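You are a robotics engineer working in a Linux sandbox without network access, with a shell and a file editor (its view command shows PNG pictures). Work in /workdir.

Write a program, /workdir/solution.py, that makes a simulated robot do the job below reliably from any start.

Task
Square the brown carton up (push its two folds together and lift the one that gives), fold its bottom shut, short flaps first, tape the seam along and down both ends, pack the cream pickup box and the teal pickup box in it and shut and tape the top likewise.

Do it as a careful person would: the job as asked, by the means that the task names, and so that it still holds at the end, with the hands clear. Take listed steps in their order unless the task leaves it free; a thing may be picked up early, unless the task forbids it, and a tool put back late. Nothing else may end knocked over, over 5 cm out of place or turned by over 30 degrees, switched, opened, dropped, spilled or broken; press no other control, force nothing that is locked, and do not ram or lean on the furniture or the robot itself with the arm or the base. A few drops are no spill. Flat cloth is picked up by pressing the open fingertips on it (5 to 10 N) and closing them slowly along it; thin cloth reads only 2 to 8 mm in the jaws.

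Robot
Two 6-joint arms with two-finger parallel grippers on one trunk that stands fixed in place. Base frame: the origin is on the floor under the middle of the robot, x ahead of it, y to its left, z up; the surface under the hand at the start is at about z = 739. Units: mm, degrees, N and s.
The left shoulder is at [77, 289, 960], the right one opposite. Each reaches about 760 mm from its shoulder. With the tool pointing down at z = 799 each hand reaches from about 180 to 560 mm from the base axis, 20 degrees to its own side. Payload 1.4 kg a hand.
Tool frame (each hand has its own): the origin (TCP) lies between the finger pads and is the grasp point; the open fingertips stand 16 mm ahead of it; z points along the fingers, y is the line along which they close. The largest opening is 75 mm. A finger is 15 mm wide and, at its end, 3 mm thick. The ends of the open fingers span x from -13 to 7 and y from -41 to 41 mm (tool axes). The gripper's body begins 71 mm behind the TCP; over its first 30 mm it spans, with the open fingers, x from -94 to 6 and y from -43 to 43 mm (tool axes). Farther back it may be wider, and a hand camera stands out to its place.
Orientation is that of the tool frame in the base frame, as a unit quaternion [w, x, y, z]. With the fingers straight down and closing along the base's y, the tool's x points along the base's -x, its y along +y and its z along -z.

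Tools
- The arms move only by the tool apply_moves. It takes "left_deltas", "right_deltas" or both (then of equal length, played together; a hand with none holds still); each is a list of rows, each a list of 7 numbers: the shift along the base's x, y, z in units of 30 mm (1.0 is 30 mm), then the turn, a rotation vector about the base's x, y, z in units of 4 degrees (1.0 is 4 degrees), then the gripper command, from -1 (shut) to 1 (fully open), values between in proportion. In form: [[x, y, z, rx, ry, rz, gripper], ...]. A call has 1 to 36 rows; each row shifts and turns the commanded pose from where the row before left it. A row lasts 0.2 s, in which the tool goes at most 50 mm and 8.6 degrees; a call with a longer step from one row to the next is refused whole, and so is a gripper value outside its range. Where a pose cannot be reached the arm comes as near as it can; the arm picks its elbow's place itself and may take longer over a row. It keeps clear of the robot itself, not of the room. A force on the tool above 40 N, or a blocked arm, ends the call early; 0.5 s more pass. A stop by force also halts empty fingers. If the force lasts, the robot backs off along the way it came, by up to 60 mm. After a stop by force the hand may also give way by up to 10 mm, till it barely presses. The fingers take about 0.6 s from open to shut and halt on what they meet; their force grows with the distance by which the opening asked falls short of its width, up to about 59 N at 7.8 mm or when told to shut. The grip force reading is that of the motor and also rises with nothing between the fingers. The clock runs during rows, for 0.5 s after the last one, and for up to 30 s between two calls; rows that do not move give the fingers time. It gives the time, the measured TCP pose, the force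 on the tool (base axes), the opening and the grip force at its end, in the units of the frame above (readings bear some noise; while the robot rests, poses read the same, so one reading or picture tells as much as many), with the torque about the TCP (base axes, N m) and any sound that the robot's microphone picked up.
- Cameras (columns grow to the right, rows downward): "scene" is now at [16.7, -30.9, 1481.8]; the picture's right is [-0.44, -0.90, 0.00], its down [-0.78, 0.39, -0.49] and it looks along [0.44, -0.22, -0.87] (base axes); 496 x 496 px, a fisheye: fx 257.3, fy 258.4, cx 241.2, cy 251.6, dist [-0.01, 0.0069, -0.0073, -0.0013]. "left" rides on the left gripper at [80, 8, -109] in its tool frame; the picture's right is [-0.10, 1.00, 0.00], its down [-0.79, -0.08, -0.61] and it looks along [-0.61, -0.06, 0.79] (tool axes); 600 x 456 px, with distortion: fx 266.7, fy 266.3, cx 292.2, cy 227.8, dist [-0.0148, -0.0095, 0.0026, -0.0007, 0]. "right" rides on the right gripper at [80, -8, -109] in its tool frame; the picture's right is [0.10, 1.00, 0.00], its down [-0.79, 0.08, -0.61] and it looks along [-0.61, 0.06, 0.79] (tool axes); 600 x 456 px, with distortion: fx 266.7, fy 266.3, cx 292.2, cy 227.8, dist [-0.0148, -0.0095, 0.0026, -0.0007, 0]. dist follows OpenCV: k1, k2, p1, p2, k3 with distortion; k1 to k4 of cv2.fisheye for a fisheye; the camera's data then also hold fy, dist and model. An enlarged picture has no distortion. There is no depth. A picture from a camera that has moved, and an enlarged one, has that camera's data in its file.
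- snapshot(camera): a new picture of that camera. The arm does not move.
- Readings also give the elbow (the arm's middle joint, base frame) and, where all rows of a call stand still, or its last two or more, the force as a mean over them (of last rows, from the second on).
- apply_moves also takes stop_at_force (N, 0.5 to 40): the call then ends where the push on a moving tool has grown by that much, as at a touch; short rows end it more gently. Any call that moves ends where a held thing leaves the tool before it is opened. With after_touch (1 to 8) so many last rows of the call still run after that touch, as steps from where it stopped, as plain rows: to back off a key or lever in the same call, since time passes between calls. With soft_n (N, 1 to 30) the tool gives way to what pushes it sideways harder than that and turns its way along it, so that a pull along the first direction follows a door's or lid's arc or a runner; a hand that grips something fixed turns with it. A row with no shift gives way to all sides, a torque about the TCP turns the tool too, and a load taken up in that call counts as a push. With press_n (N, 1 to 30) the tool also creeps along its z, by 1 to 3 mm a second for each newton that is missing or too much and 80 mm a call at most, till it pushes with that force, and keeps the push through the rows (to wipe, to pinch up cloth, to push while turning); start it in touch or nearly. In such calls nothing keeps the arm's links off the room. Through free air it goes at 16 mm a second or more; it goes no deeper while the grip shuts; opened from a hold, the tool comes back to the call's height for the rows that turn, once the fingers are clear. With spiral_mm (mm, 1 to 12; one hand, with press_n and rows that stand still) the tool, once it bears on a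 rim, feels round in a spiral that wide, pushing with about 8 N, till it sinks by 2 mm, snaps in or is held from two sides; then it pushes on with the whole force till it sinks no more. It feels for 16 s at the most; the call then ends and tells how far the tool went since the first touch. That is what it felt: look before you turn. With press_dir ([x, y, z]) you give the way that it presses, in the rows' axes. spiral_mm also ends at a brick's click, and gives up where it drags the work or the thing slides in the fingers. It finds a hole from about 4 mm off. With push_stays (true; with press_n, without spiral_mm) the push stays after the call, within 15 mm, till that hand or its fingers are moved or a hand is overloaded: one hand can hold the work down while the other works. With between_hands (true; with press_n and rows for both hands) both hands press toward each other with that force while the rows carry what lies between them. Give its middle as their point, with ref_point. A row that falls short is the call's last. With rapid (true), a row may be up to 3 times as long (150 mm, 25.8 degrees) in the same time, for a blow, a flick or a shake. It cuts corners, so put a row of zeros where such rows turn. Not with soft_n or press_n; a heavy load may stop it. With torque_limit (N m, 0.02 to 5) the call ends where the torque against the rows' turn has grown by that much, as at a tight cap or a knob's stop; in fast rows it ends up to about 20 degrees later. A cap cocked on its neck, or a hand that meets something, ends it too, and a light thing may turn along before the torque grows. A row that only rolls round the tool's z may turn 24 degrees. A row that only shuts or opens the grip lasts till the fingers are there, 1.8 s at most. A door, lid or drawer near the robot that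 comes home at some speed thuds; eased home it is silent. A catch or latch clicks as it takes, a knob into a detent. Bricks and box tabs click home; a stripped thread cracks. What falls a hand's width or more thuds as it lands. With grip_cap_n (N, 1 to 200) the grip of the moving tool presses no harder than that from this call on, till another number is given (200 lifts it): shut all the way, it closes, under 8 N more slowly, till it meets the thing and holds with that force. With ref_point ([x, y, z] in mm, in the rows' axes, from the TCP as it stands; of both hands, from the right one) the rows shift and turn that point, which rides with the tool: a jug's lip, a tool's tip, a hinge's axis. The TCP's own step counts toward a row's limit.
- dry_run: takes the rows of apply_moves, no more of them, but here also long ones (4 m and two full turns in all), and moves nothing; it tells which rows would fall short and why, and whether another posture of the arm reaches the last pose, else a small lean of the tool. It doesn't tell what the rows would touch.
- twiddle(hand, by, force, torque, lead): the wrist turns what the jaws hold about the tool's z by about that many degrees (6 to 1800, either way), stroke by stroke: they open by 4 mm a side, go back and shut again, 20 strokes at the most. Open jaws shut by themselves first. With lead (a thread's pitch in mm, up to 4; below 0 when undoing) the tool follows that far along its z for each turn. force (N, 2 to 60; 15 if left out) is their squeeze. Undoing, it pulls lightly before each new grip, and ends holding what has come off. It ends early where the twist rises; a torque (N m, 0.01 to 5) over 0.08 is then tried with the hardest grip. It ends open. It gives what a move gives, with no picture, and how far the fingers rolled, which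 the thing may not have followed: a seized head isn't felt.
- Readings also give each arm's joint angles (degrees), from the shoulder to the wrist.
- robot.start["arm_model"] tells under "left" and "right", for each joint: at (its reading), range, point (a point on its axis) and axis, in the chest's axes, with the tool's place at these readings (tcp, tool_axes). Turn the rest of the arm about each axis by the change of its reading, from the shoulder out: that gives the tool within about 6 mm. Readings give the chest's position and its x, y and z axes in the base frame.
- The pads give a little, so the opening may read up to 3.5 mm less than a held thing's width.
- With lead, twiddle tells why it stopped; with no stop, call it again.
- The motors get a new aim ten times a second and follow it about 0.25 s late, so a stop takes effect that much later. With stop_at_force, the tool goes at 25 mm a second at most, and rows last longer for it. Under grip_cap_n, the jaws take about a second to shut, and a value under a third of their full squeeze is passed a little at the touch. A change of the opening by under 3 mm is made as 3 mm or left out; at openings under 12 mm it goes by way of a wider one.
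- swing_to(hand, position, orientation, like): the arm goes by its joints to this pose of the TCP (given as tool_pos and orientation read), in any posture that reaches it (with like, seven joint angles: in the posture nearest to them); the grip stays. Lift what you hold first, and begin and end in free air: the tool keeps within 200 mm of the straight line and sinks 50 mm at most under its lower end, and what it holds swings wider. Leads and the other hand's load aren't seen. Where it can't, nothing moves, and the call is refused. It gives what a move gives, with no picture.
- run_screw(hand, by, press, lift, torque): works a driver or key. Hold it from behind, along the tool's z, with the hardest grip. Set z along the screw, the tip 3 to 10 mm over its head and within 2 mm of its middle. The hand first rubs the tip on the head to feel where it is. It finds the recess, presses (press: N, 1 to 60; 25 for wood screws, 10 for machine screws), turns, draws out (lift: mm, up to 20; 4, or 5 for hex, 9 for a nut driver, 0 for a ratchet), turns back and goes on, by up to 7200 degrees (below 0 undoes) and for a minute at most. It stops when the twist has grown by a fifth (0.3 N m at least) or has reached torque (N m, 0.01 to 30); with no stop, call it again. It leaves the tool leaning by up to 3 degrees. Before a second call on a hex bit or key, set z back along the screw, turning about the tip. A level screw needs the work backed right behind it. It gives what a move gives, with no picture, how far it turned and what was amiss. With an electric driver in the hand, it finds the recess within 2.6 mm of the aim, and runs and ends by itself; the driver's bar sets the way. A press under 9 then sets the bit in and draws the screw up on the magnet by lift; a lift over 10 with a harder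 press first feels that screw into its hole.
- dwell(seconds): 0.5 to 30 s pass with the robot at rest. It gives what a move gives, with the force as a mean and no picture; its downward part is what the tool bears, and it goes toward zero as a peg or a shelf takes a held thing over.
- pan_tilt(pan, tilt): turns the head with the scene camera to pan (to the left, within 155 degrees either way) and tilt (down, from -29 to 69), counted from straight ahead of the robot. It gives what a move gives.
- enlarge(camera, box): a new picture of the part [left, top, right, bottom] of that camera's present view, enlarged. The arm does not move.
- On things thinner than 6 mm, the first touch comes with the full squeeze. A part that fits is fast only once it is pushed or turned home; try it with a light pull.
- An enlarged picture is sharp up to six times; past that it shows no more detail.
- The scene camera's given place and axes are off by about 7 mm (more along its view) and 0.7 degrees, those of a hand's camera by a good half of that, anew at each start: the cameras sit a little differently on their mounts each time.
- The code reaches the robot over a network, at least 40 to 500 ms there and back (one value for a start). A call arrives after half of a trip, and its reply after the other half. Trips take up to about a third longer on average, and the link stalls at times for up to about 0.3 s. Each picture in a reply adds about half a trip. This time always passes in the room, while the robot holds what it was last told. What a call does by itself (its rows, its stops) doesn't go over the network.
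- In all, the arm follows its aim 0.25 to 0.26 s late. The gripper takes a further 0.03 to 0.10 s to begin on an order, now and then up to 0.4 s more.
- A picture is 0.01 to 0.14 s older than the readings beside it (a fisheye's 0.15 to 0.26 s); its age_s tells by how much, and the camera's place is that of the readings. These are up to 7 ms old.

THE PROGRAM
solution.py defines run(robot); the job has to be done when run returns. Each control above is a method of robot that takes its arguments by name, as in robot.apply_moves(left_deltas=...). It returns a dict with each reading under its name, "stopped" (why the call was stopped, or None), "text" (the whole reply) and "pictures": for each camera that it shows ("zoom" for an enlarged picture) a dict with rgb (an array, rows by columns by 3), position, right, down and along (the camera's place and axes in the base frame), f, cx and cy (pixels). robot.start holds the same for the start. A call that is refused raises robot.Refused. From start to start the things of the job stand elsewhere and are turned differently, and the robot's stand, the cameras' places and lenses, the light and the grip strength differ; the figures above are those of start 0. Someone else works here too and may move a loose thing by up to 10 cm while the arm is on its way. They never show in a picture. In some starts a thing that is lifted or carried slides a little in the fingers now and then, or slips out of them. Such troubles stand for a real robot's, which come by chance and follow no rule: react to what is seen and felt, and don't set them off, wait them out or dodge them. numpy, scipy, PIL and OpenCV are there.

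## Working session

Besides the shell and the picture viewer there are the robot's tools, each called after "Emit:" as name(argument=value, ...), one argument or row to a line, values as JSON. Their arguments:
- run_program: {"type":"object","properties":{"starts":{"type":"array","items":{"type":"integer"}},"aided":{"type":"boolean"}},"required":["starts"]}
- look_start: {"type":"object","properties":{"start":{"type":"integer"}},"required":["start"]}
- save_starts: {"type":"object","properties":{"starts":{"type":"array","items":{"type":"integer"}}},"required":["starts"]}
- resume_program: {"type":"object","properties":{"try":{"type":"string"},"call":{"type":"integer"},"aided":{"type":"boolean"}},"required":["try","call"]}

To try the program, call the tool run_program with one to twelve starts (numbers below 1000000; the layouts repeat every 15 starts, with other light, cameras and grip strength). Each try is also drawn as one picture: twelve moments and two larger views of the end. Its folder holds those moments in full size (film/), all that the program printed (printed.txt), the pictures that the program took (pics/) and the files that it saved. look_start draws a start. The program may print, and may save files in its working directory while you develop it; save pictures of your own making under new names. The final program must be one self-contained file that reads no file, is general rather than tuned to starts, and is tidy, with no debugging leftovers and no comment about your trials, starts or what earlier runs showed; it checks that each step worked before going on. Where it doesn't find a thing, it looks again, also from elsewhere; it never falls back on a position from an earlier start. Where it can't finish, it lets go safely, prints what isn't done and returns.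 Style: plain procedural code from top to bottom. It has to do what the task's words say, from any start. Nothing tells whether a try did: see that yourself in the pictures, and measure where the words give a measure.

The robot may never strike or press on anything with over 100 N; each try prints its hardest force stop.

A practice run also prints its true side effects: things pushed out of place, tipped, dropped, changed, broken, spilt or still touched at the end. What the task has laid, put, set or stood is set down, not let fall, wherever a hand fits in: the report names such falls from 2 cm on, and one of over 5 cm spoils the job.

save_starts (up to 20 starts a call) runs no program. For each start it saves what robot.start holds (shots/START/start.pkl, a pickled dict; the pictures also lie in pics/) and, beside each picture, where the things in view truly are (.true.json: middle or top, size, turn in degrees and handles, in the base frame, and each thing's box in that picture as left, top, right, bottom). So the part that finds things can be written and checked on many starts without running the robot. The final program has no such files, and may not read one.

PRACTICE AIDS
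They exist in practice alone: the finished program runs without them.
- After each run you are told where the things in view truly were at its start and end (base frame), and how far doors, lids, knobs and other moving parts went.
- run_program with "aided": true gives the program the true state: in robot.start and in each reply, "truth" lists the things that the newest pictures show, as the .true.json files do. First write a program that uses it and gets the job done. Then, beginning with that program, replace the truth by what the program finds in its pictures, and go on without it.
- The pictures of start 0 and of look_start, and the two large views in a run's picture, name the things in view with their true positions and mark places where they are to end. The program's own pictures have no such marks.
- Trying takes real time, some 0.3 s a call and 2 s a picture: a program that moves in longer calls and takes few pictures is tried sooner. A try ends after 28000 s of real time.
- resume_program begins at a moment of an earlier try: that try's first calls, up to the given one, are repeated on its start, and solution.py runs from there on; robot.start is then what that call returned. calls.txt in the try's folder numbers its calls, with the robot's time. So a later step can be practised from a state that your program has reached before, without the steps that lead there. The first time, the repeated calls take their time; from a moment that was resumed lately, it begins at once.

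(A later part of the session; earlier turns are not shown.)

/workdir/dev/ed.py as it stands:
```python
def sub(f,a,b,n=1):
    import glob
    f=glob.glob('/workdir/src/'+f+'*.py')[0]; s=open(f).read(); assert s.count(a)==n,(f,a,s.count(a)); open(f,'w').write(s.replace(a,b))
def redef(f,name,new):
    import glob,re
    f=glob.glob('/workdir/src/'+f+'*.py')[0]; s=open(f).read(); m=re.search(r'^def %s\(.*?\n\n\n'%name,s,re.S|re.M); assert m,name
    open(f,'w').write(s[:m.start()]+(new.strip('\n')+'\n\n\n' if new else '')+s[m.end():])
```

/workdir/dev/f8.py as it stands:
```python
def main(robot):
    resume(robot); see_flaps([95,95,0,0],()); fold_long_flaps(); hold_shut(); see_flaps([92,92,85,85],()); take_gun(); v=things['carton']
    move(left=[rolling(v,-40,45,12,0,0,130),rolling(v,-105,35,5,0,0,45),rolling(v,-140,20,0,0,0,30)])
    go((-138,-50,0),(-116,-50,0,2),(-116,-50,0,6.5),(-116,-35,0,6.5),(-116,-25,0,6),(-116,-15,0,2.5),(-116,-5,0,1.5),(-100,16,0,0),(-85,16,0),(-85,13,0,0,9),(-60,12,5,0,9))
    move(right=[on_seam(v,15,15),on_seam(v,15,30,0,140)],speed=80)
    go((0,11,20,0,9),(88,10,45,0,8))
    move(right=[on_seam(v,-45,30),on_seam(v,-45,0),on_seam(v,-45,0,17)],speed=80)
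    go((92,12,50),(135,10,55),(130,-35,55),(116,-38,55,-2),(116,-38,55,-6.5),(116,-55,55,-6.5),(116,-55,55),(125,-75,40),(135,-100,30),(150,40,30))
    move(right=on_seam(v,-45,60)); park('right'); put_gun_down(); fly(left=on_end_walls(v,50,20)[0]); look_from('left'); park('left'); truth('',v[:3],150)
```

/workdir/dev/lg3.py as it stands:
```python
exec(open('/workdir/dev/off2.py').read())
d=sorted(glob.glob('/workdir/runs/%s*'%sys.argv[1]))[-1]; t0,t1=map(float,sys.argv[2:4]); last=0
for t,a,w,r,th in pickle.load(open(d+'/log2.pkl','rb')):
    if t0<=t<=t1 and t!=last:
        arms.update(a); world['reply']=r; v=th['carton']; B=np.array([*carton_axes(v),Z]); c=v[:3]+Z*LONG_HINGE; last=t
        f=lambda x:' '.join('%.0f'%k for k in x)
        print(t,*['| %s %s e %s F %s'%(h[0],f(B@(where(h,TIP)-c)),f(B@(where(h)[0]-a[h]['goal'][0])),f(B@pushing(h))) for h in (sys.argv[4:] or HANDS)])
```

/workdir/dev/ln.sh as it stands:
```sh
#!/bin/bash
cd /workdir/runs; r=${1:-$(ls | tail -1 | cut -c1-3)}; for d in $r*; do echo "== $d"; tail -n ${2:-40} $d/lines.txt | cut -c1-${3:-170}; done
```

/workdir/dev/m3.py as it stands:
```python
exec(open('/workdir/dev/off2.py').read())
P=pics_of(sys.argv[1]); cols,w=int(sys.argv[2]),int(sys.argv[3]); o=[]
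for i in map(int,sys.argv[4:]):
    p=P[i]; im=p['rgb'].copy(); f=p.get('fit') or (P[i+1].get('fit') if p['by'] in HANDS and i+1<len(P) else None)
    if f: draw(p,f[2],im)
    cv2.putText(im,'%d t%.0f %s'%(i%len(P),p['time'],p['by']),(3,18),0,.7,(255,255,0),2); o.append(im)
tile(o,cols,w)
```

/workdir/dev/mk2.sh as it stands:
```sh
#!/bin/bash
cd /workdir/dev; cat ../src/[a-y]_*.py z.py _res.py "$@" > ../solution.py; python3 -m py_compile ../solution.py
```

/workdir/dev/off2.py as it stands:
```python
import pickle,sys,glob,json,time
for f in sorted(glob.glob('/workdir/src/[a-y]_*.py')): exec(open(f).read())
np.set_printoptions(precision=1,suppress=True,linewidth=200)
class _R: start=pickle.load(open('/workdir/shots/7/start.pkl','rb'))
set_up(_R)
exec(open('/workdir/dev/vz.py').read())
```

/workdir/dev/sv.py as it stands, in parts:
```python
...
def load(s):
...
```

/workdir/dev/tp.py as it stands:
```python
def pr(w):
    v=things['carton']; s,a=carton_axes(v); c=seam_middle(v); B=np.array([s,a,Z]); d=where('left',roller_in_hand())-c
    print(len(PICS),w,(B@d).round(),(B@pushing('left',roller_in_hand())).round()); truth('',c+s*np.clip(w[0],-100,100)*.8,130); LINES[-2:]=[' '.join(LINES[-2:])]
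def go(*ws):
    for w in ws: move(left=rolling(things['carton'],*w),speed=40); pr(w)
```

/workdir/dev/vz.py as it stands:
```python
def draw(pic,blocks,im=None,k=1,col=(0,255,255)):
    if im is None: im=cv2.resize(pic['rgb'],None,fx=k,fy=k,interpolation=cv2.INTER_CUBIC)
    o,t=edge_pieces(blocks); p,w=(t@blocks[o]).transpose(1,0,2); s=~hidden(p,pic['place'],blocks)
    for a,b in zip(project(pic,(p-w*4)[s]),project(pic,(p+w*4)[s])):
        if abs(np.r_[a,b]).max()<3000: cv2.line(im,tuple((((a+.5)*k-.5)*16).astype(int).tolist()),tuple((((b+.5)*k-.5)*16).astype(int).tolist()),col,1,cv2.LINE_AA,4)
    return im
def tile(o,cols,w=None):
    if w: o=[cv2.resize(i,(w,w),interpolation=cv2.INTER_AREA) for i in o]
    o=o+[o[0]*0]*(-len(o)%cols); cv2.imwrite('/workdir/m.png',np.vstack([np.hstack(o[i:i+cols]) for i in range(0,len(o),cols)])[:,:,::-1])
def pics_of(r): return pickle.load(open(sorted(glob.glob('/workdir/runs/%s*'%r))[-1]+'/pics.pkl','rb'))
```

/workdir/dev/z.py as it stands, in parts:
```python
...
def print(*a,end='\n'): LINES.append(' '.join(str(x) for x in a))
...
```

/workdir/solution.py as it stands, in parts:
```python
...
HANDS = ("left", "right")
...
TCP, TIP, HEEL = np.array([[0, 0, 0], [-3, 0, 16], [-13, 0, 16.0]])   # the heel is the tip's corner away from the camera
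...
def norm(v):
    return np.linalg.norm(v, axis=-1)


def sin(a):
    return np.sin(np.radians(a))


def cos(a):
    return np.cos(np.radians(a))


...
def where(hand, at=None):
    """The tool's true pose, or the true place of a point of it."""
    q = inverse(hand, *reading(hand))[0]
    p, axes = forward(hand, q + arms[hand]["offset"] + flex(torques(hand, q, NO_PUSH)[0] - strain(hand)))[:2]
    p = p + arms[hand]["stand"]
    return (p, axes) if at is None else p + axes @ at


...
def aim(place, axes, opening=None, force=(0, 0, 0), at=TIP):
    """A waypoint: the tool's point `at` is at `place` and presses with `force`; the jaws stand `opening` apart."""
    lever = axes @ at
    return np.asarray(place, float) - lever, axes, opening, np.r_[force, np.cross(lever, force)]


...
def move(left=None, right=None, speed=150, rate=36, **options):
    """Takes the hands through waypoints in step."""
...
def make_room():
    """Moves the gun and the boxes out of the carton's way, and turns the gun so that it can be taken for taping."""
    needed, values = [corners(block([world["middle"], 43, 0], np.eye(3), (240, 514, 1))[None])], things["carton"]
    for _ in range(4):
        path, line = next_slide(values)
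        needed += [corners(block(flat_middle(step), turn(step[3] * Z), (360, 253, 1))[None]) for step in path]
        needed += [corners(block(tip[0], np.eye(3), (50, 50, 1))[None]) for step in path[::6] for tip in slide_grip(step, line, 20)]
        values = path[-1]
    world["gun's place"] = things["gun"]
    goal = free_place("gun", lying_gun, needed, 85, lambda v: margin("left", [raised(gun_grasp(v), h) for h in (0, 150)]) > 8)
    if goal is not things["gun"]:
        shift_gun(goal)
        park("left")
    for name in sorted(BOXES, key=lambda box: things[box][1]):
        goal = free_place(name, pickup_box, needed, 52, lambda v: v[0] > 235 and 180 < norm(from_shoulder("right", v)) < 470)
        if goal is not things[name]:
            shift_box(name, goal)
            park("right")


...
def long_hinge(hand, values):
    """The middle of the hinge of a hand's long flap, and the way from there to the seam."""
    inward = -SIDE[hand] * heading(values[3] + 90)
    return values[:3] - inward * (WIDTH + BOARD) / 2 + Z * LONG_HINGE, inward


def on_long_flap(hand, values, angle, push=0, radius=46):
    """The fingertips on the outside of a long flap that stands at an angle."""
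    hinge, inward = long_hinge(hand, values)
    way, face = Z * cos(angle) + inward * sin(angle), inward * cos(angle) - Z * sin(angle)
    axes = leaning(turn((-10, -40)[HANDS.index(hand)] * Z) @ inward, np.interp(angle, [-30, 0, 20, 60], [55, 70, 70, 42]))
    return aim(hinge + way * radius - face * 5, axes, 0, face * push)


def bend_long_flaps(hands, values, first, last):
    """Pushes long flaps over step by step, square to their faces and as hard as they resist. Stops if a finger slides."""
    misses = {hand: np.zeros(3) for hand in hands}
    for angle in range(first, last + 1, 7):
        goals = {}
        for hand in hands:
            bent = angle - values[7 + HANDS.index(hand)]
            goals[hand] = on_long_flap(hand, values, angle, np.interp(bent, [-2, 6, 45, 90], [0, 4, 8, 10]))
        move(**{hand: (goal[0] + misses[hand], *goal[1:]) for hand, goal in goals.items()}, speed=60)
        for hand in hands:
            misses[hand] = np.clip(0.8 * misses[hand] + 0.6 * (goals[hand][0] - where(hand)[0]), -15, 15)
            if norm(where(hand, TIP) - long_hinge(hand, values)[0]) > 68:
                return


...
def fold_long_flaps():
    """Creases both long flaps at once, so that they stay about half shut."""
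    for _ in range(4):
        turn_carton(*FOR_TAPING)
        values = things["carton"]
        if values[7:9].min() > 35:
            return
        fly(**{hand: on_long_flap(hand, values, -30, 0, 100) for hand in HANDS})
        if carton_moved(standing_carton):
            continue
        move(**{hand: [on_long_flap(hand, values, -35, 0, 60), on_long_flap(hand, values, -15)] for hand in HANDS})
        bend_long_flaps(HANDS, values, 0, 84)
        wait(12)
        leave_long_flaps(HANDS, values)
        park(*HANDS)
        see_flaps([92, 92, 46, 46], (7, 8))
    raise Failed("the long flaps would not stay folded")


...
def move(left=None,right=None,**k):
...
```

Emit:
resume_program(
  try="057_start12",
  call=186,
  aided=true,
)

```text
start 12: the program ran to its end; ended at 586 s after 118 calls; force stops 0; side effects: none; picture: runs/058_start12/film.png
truly, at the start (base frame, mm): brown carton middle [443.0, 45.0, 736.0], turned -7.0 degrees; cream pickup box middle [455.0, -342.0, 752.0], turned -180.0 degrees; brown carton inside top [438.0, 6.0, 808.0], turned -7.0 degrees; teal pickup box middle [573.0, -234.0, 752.0], turned 100.0 degrees; brown carton left wall middle [413.0, 49.0, 743.0], turned to 2.0 degrees (shut 90.0, open 0.0); brown carton left top flap middle [423.0, 125.0, 743.0], turned to 0.0 degrees (shut 90.0, open 0.0); brown carton front top flap middle [453.0, 126.0, 736.0], turned to 0.0 degrees (shut 90.0, open 0.0); brown carton left bottom flap middle [404.0, -28.0, 743.0], turned to 0.0 degrees (shut 90.0, open 0.0); brown carton front bottom flap middle [433.0, -36.0, 736.0], turned to 0.0 degrees (shut 90.0, open 0.0); brown carton back wall middle [582.0, 28.0, 745.0], turned to 178.0 degrees (shut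 90.0, open 0.0); brown carton back top flap middle [592.0, 108.0, 745.0], turned to 0.0 degrees (shut 90.0, open 0.0); brown carton back bottom flap middle [572.0, -53.0, 745.0], turned to 0.0 degrees (shut 90.0, open 0.0); red tape gun middle [519.0, 301.0, 764.0], turned -1.0 degrees; brown carton right bottom flap middle [602.0, -53.0, 739.0], turned to -0.0 degrees (shut 90.0, open 0.0); green jack plug middle [592.0, -498.0, 777.0], turned -92.0 degrees; yellow jack plug middle [590.0, -558.0, 777.0], turned -92.0 degrees
truly, at the end (base frame, mm): brown carton middle [397.0, 62.0, 851.0], turned -143.0 degrees; cream pickup box middle [455.0, -342.0, 752.0], turned -180.0 degrees; brown carton inside top [440.0, 5.0, 891.0], turned -143.0 degrees; teal pickup box middle [584.0, -251.0, 752.0], turned 101.0 degrees; brown carton front bottom flap middle [398.0, 61.0, 932.0], turned to 3.6 degrees (shut 90.0, open 0.0); red tape gun middle [568.0, 358.0, 764.0], turned -48.0 degrees; brown carton right wall middle [359.0, -56.0, 851.0], turned to 90.6 degrees (shut 90.0, open 0.0); brown carton right bottom flap middle [387.0, -34.0, 891.0], turned to 93.5 degrees (shut 90.0, open 0.0); green jack plug middle [592.0, -498.0, 777.0], turned -92.0 degrees; brown carton back bottom flap middle [467.0, -29.0, 918.0], turned to 53.4 degrees (shut 90.0, open 0.0); brown carton left bottom flap middle [494.0, 45.0, 891.0], turned to 93.2 degrees (shut 90.0, open 0.0); brown carton left wall middle [522.0, 66.0, 851.0], turned to 90.6 degrees (shut 90.0, open 0.0); brown carton back wall middle [484.0, -52.0, 851.0], turned to 89.4 degrees (shut 90.0, open 0.0); yellow jack plug middle [590.0, -558.0, 777.0], turned -92.0 degrees; brown carton front top flap middle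 [397.0, 63.0, 770.0], turned to -0.4 degrees (shut 90.0, open 0.0); brown carton right top flap middle [359.0, -56.0, 774.0], turned to -0.0 degrees (shut 90.0, open 0.0)
truly, parts that move: brown carton left wall turns from 90 (shut) to 0 (open) degrees: 2 at the start, 2 to 92.6 on the way, 90.6 at the end; brown carton left top flap turns from 90 (shut) to 0 (open) degrees: 0 at the start, 0 to 1.4 on the way, 1.3 at the end; brown carton front top flap turns from 90 (shut) to 0 (open) degrees: 0 at the start, -5.4 to 0.2 on the way, -0.4 at the end; brown carton left bottom flap turns from 90 (shut) to 0 (open) degrees: 0 at the start, 0 to 100.6 on the way, 93.2 at the end; brown carton front bottom flap turns from 90 (shut) to 0 (open) degrees: 0 at the start, 0 to 16.4 on the way, 3.6 at the end; brown carton back wall turns from 90 (shut) to 0 (open) degrees: 178 at the start, 87.4 to 178 on the way, 89.4 at the end; brown carton back top flap turns from 90 (shut) to 0 (open) degrees: 0 at the start, 0 to 11.4 on the way, 1.4 at the end; brown carton back bottom flap turns from 90 (shut) to 0 (open) degrees: 0 at the start, 0 to 90.6 on the way, 53.4 at the end
FAILED the long flaps would not stay folded
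```

```bash
cd /workdir/dev; ./ln.sh 058 60 150 | sed 's/ tilt 90//; s/lbf=9. //; s/rbf=9. //'; python3 lg3.py 058 351 365; python3 m3.py 058 4 450 -14 -7 -2 -1
```

```text
== 058_start12
t345 #0 standing_ 411 28 845 39 93 93 93 1 0 1 -1 0 1 0.37 lw=92 rbf=94
t345 #1 standing_ 411 28 845 40 92 93 92 1 1 2 -0 0 1 0.37 lw=92 rbf=94
t352 #2 standing_ 411 28 845 40 92 92 92 1 1 2 0 0 1 0.38 lw=92 rbf=94
t386 #3 standing_ 429 12 845 38 92 94 92 51 53 3 -0 -0 1 0.37 bbf=53 fbf=4 lw=93 rbf=94
t386 #4 standing_ 429 11 845 38 93 93 92 4 53 2 -0 -1 1 0.39 bbf=53 fbf=4 lw=93 rbf=94
t394 #5 standing_ 429 11 845 38 93 93 92 4 53 2 -0 -0 1 0.39 bbf=53 fbf=4 lw=93 rbf=94
t406 #6 standing_ 411 29 845 44 93 93 92 4 53 2 -0 -0 1 0.40 bbf=53 fbf=4 lw=92 rbf=94
t411 #7 standing_ 411 29 845 44 92 93 92 4 53 2 -0 -0 1 0.40 bbf=53 fbf=4 lw=92 rbf=94
t446 #8 standing_ 439 10 845 41 92 94 92 48 53 2 -0 -0 1 0.36 bbf=53 fbf=4 lw=91 rbf=94
t446 #9 standing_ 439 10 845 41 92 94 92 4 53 3 -1 -0 1 0.38 bbf=53 fbf=4 lw=91 rbf=94
t454 #10 standing_ 439 10 845 41 91 94 92 5 53 3 -1 0 2 0.37 bbf=53 fbf=4 lw=91 rbf=94
t466 #11 standing_ 410 30 845 43 93 93 93 5 53 3 -0 0 2 0.39 bbf=53 fbf=4 lw=92 rbf=94
t471 #12 standing_ 410 30 845 43 93 94 93 5 53 3 -0 0 2 0.39 bbf=53 fbf=4 lw=92 rbf=94
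t506 #13 standing_ 437 9 845 37 91 94 92 52 53 3 -0 0 2 0.37 bbf=53 fbf=4 lw=91 rbf=94
t506 #14 standing_ 437 9 845 37 91 93 93 4 53 3 -0 0 2 0.39 bbf=53 fbf=4 lw=91 rbf=94
t514 #15 standing_ 437 9 845 37 91 93 93 4 53 3 -0 0 1 0.39 bbf=53 fbf=4 lw=91 rbf=94
t526 #16 standing_ 408 30 845 46 93 92 91 5 53 2 0 0 2 0.37 bbf=53 fbf=4 lw=93 rbf=94
t531 #17 standing_ 409 30 845 46 93 92 91 5 53 2 0 -0 1 0.40 bbf=53 fbf=4 lw=93 rbf=94
t543 #18 standing_ 411 29 845 37 93 92 92 4 53 2 -0 0 1 0.39 bbf=53 fbf=4 lw=92 rbf=94
t549 #19 standing_ 411 29 845 37 93 93 92 4 53 2 0 0 1 0.39 bbf=53 fbf=4 lw=92 rbf=94
t583 #20 standing_ 434 7 845 37 91 92 78 51 53 4 -0 -0 -0 0.35 bbf=53 fbf=4 lw=91 rbf=94
t583 #21 standing_ 434 7 845 37 91 93 78 4 53 3 -0 -0 1 0.38 bbf=53 fbf=4 lw=91 rbf=94
FAILED the long flaps would not stay folded
351.9 | l 1 127 89 e 1 1 4 F -0 -2 -2 | r 3 -123 85 e 3 3 1 F 0 -1 0
354.6 | l 1 88 37 e 0 -1 -6 F 0 2 1 | r 2 -86 41 e 2 3 -2 F 1 -1 1
355.7 | l 2 77 41 e 2 0 -5 F -0 -1 -1 | r 0 -72 44 e 0 5 -2 F 0 -0 1
356.6 | l 1 68 46 e 2 -2 -3 F 0 -2 1 | r -3 -69 42 e -3 5 -6 F 0 3 0
357.4 | l -0 67 41 e 1 1 -7 F -0 -4 -1 | r -2 -66 42 e -4 3 -8 F 1 4 -0
358.2 | l -1 66 34 e -1 6 -15 F -0 -5 -1 | r -1 -65 42 e -4 -2 -8 F 1 6 -1
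359.2 | l -2 63 29 e -3 12 -22 F 0 -7 -1 | r 3 -65 41 e -1 -10 -8 F 1 7 -2
360.0 | l -6 68 17 e -8 26 -37 F 0 -7 0 | r 3 -59 39 e 2 -15 -7 F 1 8 -4
361.1 | l -6 73 -3 e -11 43 -52 F 0 -8 1 | r 3 -55 37 e 4 -20 -5 F 1 9 -4
361.8 | l -6 70 -2 e -8 49 -48 F -0 -10 -2 | r 4 -52 33 e 5 -25 -5 F 0 9 -5
362.6 | l -6 68 -2 e -8 51 -44 F -0 -9 -4 | r 4 -47 25 e 7 -27 -7 F -1 8 -5
363.4 | l -5 67 -2 e -7 52 -39 F -0 -9 -6 | r 4 -47 21 e 7 -31 -8 F -0 8 -6
364.1 | l -5 59 -2 e -7 48 -35 F -0 -8 -8 | r 3 -42 15 e 5 -30 -11 F -1 7 -6
364.9 | l -3 53 -2 e -6 44 -30 F -0 -7 -9 | r -1 -30 10 e 1 -22 -12 F -0 5 -6
```

View /workdir/m.png

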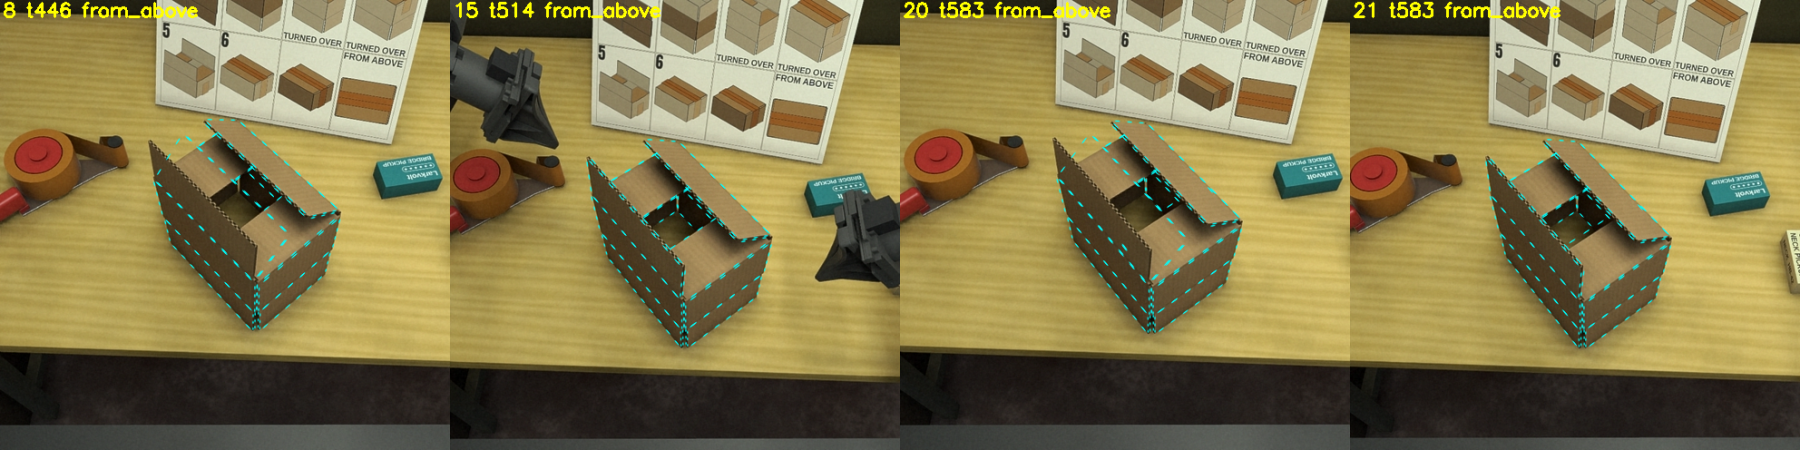

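```bash
cd /workdir/dev; python3 - <<'E'
from ed import *
sub('g','''axes, 0, face * push)''','''axes, 0, (inward * cos(slope) - Z * sin(slope)) * push)''')
sub('g','''    return aim(hinge + way * radius''','''    slope = np.interp(angle, [8, 45, 85], [0, 33, 80])
    return aim(hinge + way * radius''')
sub('g','radius=46','radius=55')
redef('g','bend_long_flaps','''
def bend_long_flaps(hands, values, last):
    """Pushes long flaps over step by step, steering the slippery fingertips back to their place on them."""
    slips = dict.fromkeys(hands, 0)
    for step in range(0, last + 1, 6):
        goals, radii = {}, {}
        for hand in hands:
            rest = values[7 + HANDS.index(hand)]
            angle = max(step, rest + min(step, 22))
            radii[hand] = np.interp(angle, [20, 60], [55, 48])
            goals[hand] = on_long_flap(hand, values, angle, np.interp(angle - rest, [-2, 6, 40], [0, 3.5, 8.5]), radii[hand] - slips[hand])
        move(**goals, speed=60)
        for hand in hands:
            radius = norm(where(hand, TIP) - long_hinge(hand, values)[0])
            slips[hand] = np.clip(slips[hand] + 0.9 * (radius - radii[hand]), -20, 20)
            if not 18 < radius < 72:
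                return
''')
sub('g','bend_long_flaps(HANDS, values, 0, 84)','bend_long_flaps(HANDS, values, 84)')
E
./mk2.sh tp.py f8.py; sed -i '/^def fold_long_flaps/,/turn_carton/s/range(4)/range(2)/' ../solution.py
```

```text
(no output)
```

Emit:
resume_program(
  try="057_start12",
  call=186,
  aided=true,
)

```text
start 12: the program ran to its end; ended at 500 s after 97 calls; force stops 0; side effects: none; picture: runs/059_start12/film.png
truly, at the start (base frame, mm): brown carton middle [443.0, 45.0, 736.0], turned -7.0 degrees; cream pickup box middle [455.0, -342.0, 752.0], turned -180.0 degrees; brown carton inside top [438.0, 6.0, 808.0], turned -7.0 degrees; teal pickup box middle [573.0, -234.0, 752.0], turned 100.0 degrees; brown carton left wall middle [413.0, 49.0, 743.0], turned to 2.0 degrees (shut 90.0, open 0.0); brown carton left top flap middle [423.0, 125.0, 743.0], turned to 0.0 degrees (shut 90.0, open 0.0); brown carton front top flap middle [453.0, 126.0, 736.0], turned to 0.0 degrees (shut 90.0, open 0.0); brown carton left bottom flap middle [404.0, -28.0, 743.0], turned to 0.0 degrees (shut 90.0, open 0.0); brown carton front bottom flap middle [433.0, -36.0, 736.0], turned to 0.0 degrees (shut 90.0, open 0.0); brown carton back wall middle [582.0, 28.0, 745.0], turned to 178.0 degrees (shut 90.0, open 0.0); brown carton back top flap middle [592.0, 108.0, 745.0], turned to 0.0 degrees (shut 90.0, open 0.0); brown carton back bottom flap middle [572.0, -53.0, 745.0], turned to 0.0 degrees (shut 90.0, open 0.0); red tape gun middle [519.0, 301.0, 764.0], turned -1.0 degrees; brown carton right bottom flap middle [602.0, -53.0, 739.0], turned to -0.0 degrees (shut 90.0, open 0.0); green jack plug middle [592.0, -498.0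, 777.0], turned -92.0 degrees; yellow jack plug middle [590.0, -558.0, 777.0], turned -92.0 degrees
truly, at the end (base frame, mm): brown carton middle [347.0, 122.0, 851.0], turned -155.0 degrees; cream pickup box middle [455.0, -342.0, 752.0], turned -180.0 degrees; brown carton inside top [377.0, 57.0, 891.0], turned -155.0 degrees; teal pickup box middle [584.0, -251.0, 752.0], turned 101.0 degrees; brown carton front bottom flap middle [357.0, 101.0, 924.0], turned to 41.2 degrees (shut 90.0, open 0.0); brown carton left bottom flap middle [434.0, 85.0, 891.0], turned to 93.3 degrees (shut 90.0, open 0.0); brown carton left wall middle [467.0, 98.0, 851.0], turned to 87.2 degrees (shut 90.0, open 0.0); red tape gun middle [573.0, 361.0, 764.0], turned -48.0 degrees; brown carton front top flap middle [347.0, 121.0, 770.0], turned to 1.1 degrees (shut 90.0, open 0.0); green jack plug middle [592.0, -498.0, 777.0], turned -92.0 degrees; brown carton back bottom flap middle [389.0, 15.0, 918.0], turned to 53.0 degrees (shut 90.0, open 0.0); brown carton right bottom flap middle [315.0, 26.0, 891.0], turned to 93.3 degrees (shut 90.0, open 0.0); brown carton left top flap middle [466.0, 98.0, 774.0], turned to 1.3 degrees (shut 90.0, open 0.0); yellow jack plug middle [590.0, -558.0, 777.0], turned -92.0 degrees; brown carton back wall middle [401.0, -11.0, 851.0], turned to 92.8 degrees (shut 90.0, open 0.0); brown carton right wall middle [282.0, 13.0, 851.0], turned to 87.2 degrees (shut 90.0, open 0.0)
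truly, parts that move: brown carton left wall turns from 90 (shut) to 0 (open) degrees: 2 at the start, 2 to 92 on the way, 87.2 at the end; brown carton left top flap turns from 90 (shut) to 0 (open) degrees: 0 at the start, 0 to 1.3 on the way, 1.3 at the end; brown carton front top flap turns from 90 (shut) to 0 (open) degrees: 0 at the start, 0 to 5.2 on the way, 1.1 at the end; brown carton left bottom flap turns from 90 (shut) to 0 (open) degrees: 0 at the start, 0 to 93.7 on the way, 93.3 at the end; brown carton front bottom flap turns from 90 (shut) to 0 (open) degrees: 0 at the start, 0 to 86.9 on the way, 41.2 at the end; brown carton back wall turns from 90 (shut) to 0 (open) degrees: 178 at the start, 88 to 178 on the way, 92.8 at the end; brown carton back top flap turns from 90 (shut) to 0 (open) degrees: 0 at the start, -0.4 to 6.3 on the way, 1 at the end; brown carton back bottom flap turns from 90 (shut) to 0 (open) degrees: 0 at the start, 0 to 90.5 on the way, 53 at the end
```

```bash
cd /workdir/dev; ./ln.sh 059 60 150 | sed 's/ tilt 90//; s/lbf=9. //; s/rbf=9. //'; python3 lg3.py 059 355 368; python3 m3.py 059 4 450 -14 -7 -2 -1
```

```text
== 059_start12
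t345 #0 standing_ 411 28 845 40 92 94 92 1 1 1 -0 0 1 0.38 lw=92 rbf=94
t345 #1 standing_ 411 28 845 40 92 92 92 1 1 2 0 0 1 0.36 lw=92 rbf=94
t352 #2 standing_ 411 28 845 40 92 93 92 1 1 2 0 -0 1 0.37 lw=92 rbf=94
t387 #3 standing_ 408 30 845 39 92 94 92 45 53 3 0 0 1 0.43 bbf=53 fbf=44 lw=92 rbf=94
t387 #4 standing_ 408 31 845 39 92 94 93 45 53 2 -0 0 1 0.42 bbf=53 fbf=44 lw=92 rbf=94
t399 #5 standing_ 403 35 845 39 92 89 91 82 83 2 -1 3 1 0.40 bbf=80 fbf=81 ftf=5 lw=91 rbf=94
t399 #6 standing_ 403 36 845 39 91 88 91 81 83 2 -1 5 1 0.39 bbf=80 fbf=81 ftf=5 lw=91 rbf=94
t405 #7 lying_gun 486 416 722 -48 0.57 
  !! left hand out of reach, approached as far as the arm can: row 1 (row 1: the arm would meet the other arm; short by 8.0 mm and 0.0 degrees)
8 (-138, -50, 0) [-145.   23.   22.] [ 1.  0. -5.]   T  bbf=80 fbf=81 ftf=5 C [363  90 851] yaw -141.0
  !! left hand out of reach, approached as far as the arm can: row 5 (row 5: the arm would meet the other arm; short by 5.0 mm and 0.0 degrees)
9 (-116, -50, 0, 2) [-135.  -25.   41.] [ 1. -0. -5.]   T  bbf=80 fbf=81 ftf=5 C [363  90 851] yaw -141.0
10 (-116, -50, 0, 6.5) [-56. -43.  21.] [ 1.  6. -2.]   T  bbf=83 fbf=81 ftf=4 C [363  89 851] yaw -141.0
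11 (-116, -35, 0, 6.5) [-50. -38.  24.] [-1.  9.  1.]   T  bbf=80 fbf=81 ftf=4 C [363  89 851] yaw -141.0
12 (-116, -25, 0, 6) [-48. -30.  25.] [-1.  7.  1.]   T  bbf=80 fbf=81 ftf=4 C [363  89 851] yaw -141.0
13 (-116, -15, 0, 2.5) [-88. -38.  32.] [-0.  5. -0.]   T  bbf=80 fbf=81 ftf=4 C [363  89 851] yaw -141.0
14 (-116, -5, 0, 1.5) [-100.  -39.   39.] [-0.  6. -0.]   T  bbf=80 fbf=81 ftf=4 C [363  89 851] yaw -141.0
15 (-100, 16, 0, 0) [-104.  -42.   61.] [ 0.  4. -1.]   T  bbf=80 fbf=81 ftf=4 C [363  89 851] yaw -141.0
16 (-85, 16, 0) [-90. -41.  60.] [ 1.  4. -2.]   T  bbf=80 fbf=81 ftf=4 C [363  89 851] yaw -141.0
17 (-85, 13, 0, 0, 9) [-96.   1.  21.] [ 1.  0. -9.]   T  bbf=85 btf=4 fbf=86 ftf=3 C [365  88 851] yaw -141.0
18 (-60, 12, 5, 0, 9) [-79.   1.  20.] [  2.  -0. -10.]   T  bbf=86 btf=4 fbf=87 C [365  87 851] yaw -141.0
19 (0, 11, 20, 0, 9) [-22.  -1.  18.] [ 3.  3. -9.]   T  bbf=84 btf=4 fbf=85 lw=91 C [365  87 851] yaw -141.0
20 (88, 10, 45, 0, 8) [ 99. -29.  25.] [  0.   9. -17.]   T  bbf=78 fbf=51 lw=90 C [365  89 851] yaw -141.0
21 (92, 12, 50) [ 80. -29.  63.] [ -2.   9. -19.]   T  bbf=84 btf=5 fbf=46 lw=88 C [357 100 851] yaw -147.0
22 (135, 10, 55) [126. -28.  64.] [ -7.   7. -23.]   T  bbf=84 btf=5 fbf=46 lw=88 C [357 100 851] yaw -147.0
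23 (130, -35, 55) [118. -27.  23.] [ -6.   7. -22.]   T  bbf=84 btf=5 fbf=46 lw=88 C [357 100 851] yaw -147.0
24 (116, -38, 55, -2) [ 87. -25.  19.] [ -7.   8. -21.]   T  bbf=85 btf=5 fbf=46 lw=88 C [356 100 851] yaw -147.0
25 (116, -38, 55, -6.5) [38. -4. 43.] [-11.   8. -20.]   T  bbf=85 btf=5 fbf=46 lw=88 C [356 100 851] yaw -147.0
26 (116, -55, 55, -6.5) [37. -4. 32.] [-11.   7. -21.]   T  bbf=85 btf=5 fbf=46 lw=88 C [356 100 851] yaw -147.0
27 (116, -55, 55) [104. -25.   2.] [ -5.   7. -21.]   T  bbf=86 btf=6 fbf=46 lw=88 C [357  99 851] yaw -147.0
28 (125, -75, 40) [116. -33. -26.] [ -0.   9. -20.]   T  bbf=86 btf=6 fbf=46 lw=88 C [357  99 851] yaw -147.0
29 (135, -100, 30) [129. -36. -54.] [  2.   7. -18.]   T  bbf=86 btf=6 fbf=46 lw=88 C [357  99 851] yaw -147.0
30 (150, 40, 30) [145. -34.  93.] [  2.   7. -20.]   T  bbf=86 btf=6 fbf=46 lw=88 C [357  99 851] yaw -147.0
  T  bbf=53 fbf=41 lw=87 C [347 122 851] yaw -155.0
355.3 | l 2 77 56 e 2 1 1 F -0 -2 -0 | r 0 -68 52 e 0 8 -3 F 0 -1 1
356.1 | l 4 68 58 e 4 -2 4 F -1 -4 -0 | r -1 -64 56 e -1 6 -2 F 1 2 1
356.9 | l 3 64 56 e 3 -2 5 F -0 -6 -1 | r -1 -60 56 e -1 4 -0 F 1 4 0
357.6 | l 3 59 51 e 3 -1 2 F -0 -7 -2 | r -1 -56 54 e -1 2 1 F 2 5 -1
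358.4 | l 4 52 55 e 4 -3 6 F -0 -7 -3 | r 0 -54 53 e 0 1 2 F 1 6 -2
359.4 | l 3 46 52 e 3 -7 10 F -0 -6 -3 | r 0 -49 51 e 0 2 5 F 1 7 -3
360.1 | l 3 41 49 e 3 -11 13 F -0 -3 -2 | r 1 -42 48 e 1 6 7 F 0 6 -3
361.0 | l 3 37 46 e 3 -15 16 F 0 -3 -3 | r 2 -33 42 e 2 14 7 F -1 5 -4
361.9 | l 2 34 43 e 2 -19 18 F 0 -3 -4 | r 1 -27 35 e 2 21 7 F -1 3 -5
362.6 | l 1 30 40 e 1 -21 18 F 0 -3 -5 | r 1 -23 29 e 2 27 7 F -1 2 -5
363.4 | l 0 27 36 e 0 -23 17 F 0 -2 -6 | r 2 -20 23 e 2 29 4 F -2 1 -5
364.2 | l 0 24 34 e 0 -23 17 F 0 -2 -7 | r 3 -17 18 e 3 29 1 F -2 0 -6
365.0 | l 0 23 32 e 0 -23 18 F 0 -1 -8 | r 3 -16 13 e 3 29 -2 F -2 -1 -6
365.8 | l 2 23 28 e 2 -22 16 F 0 -0 -8 | r 3 -17 11 e 3 27 -0 F -1 -1 -7
366.5 | l 0 24 21 e 0 -19 12 F 0 2 -7 | r 3 -18 11 e 3 26 2 F -1 -2 -8
```

```bash
cd /workdir/dev; python3 m3.py 059 3 560 6 8 20; python3 - <<'E'
exec(open('/workdir/dev/off2.py').read())
for t,a,w,r,th in pickle.load(open('/workdir/runs/059_start12/log2.pkl','rb')):
    if 415<t<440: print(t,r['left_joint angles'],r['right_joint angles'],r['right_elbow'])
E
```

```text
419.9 [-11.6, -36.9, 0.0, 131.1, 24.6, 26.8, -12.5] [30.2, 49.9, 0.0, 63.7, 62.2, 48.6, 95.9] [251.9, -188.1, 1130.0]
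422.6 [66.8, -19.6, 0.0, 123.9, -2.0, 105.1, 6.6] [30.2, 49.9, 0.0, 63.7, 62.2, 48.6, 95.9] [251.9, -188.1, 1130.0]
423.4 [66.8, -19.4, 0.0, 123.9, -2.5, 105.1, 6.5] [30.2, 49.9, 0.0, 63.7, 62.2, 48.6, 95.9] [251.9, -188.1, 1130.0]
425.1 [64.3, -17.4, 0.0, 125.7, -14.8, 104.1, 4.7] [30.2, 49.9, 0.0, 63.7, 62.2, 48.6, 95.9] [251.9, -188.1, 1130.0]
428.4 [58.2, -13.6, 0.0, 132.0, -27.6, 103.9, -4.4] [30.1, 49.9, 0.0, 63.8, 62.2, 48.6, 95.9] [252.2, -189.2, 1130.0]
429.5 [58.0, -13.7, 0.0, 129.8, -23.8, 104.1, -5.0] [30.1, 49.9, 0.0, 63.8, 62.1, 48.7, 96.0] [252.2, -189.2, 1130.0]
430.5 [58.0, -14.0, 0.0, 128.1, -20.0, 104.4, -4.9] [30.1, 49.9, 0.0, 63.8, 62.1, 48.7, 96.0] [252.2, -189.2, 1130.0]
431.6 [59.1, -14.2, 0.0, 125.8, -17.9, 101.6, 0.7] [30.1, 49.9, 0.0, 63.8, 62.1, 48.7, 96.0] [252.2, -189.2, 1130.0]
432.6 [59.5, -14.5, 0.0, 124.1, -16.1, 100.6, 1.8] [30.1, 49.9, 0.0, 63.8, 62.1, 48.7, 96.0] [252.2, -189.2, 1130.0]
434.0 [57.1, -15.2, 0.0, 119.8, -11.4, 95.6, 3.2] [30.1, 49.9, 0.0, 63.8, 62.1, 48.7, 96.0] [252.2, -189.2, 1130.0]
435.1 [54.1, -15.4, 0.0, 119.9, -11.1, 92.8, 3.3] [30.1, 49.9, 0.0, 63.8, 62.1, 48.7, 96.0] [252.2, -189.2, 1130.0]
436.5 [54.1, -16.8, 0.0, 123.7, -5.6, 92.2, 4.5] [30.2, 49.7, 0.0, 63.8, 62.1, 50.5, 96.1] [251.0, -187.9, 1131.0]
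438.4 [44.4, -16.0, 0.0, 123.1, -5.6, 81.5, 8.5] [30.3, 49.7, 0.0, 63.8, 62.1, 50.7, 96.1] [251.0, -187.9, 1131.0]
```

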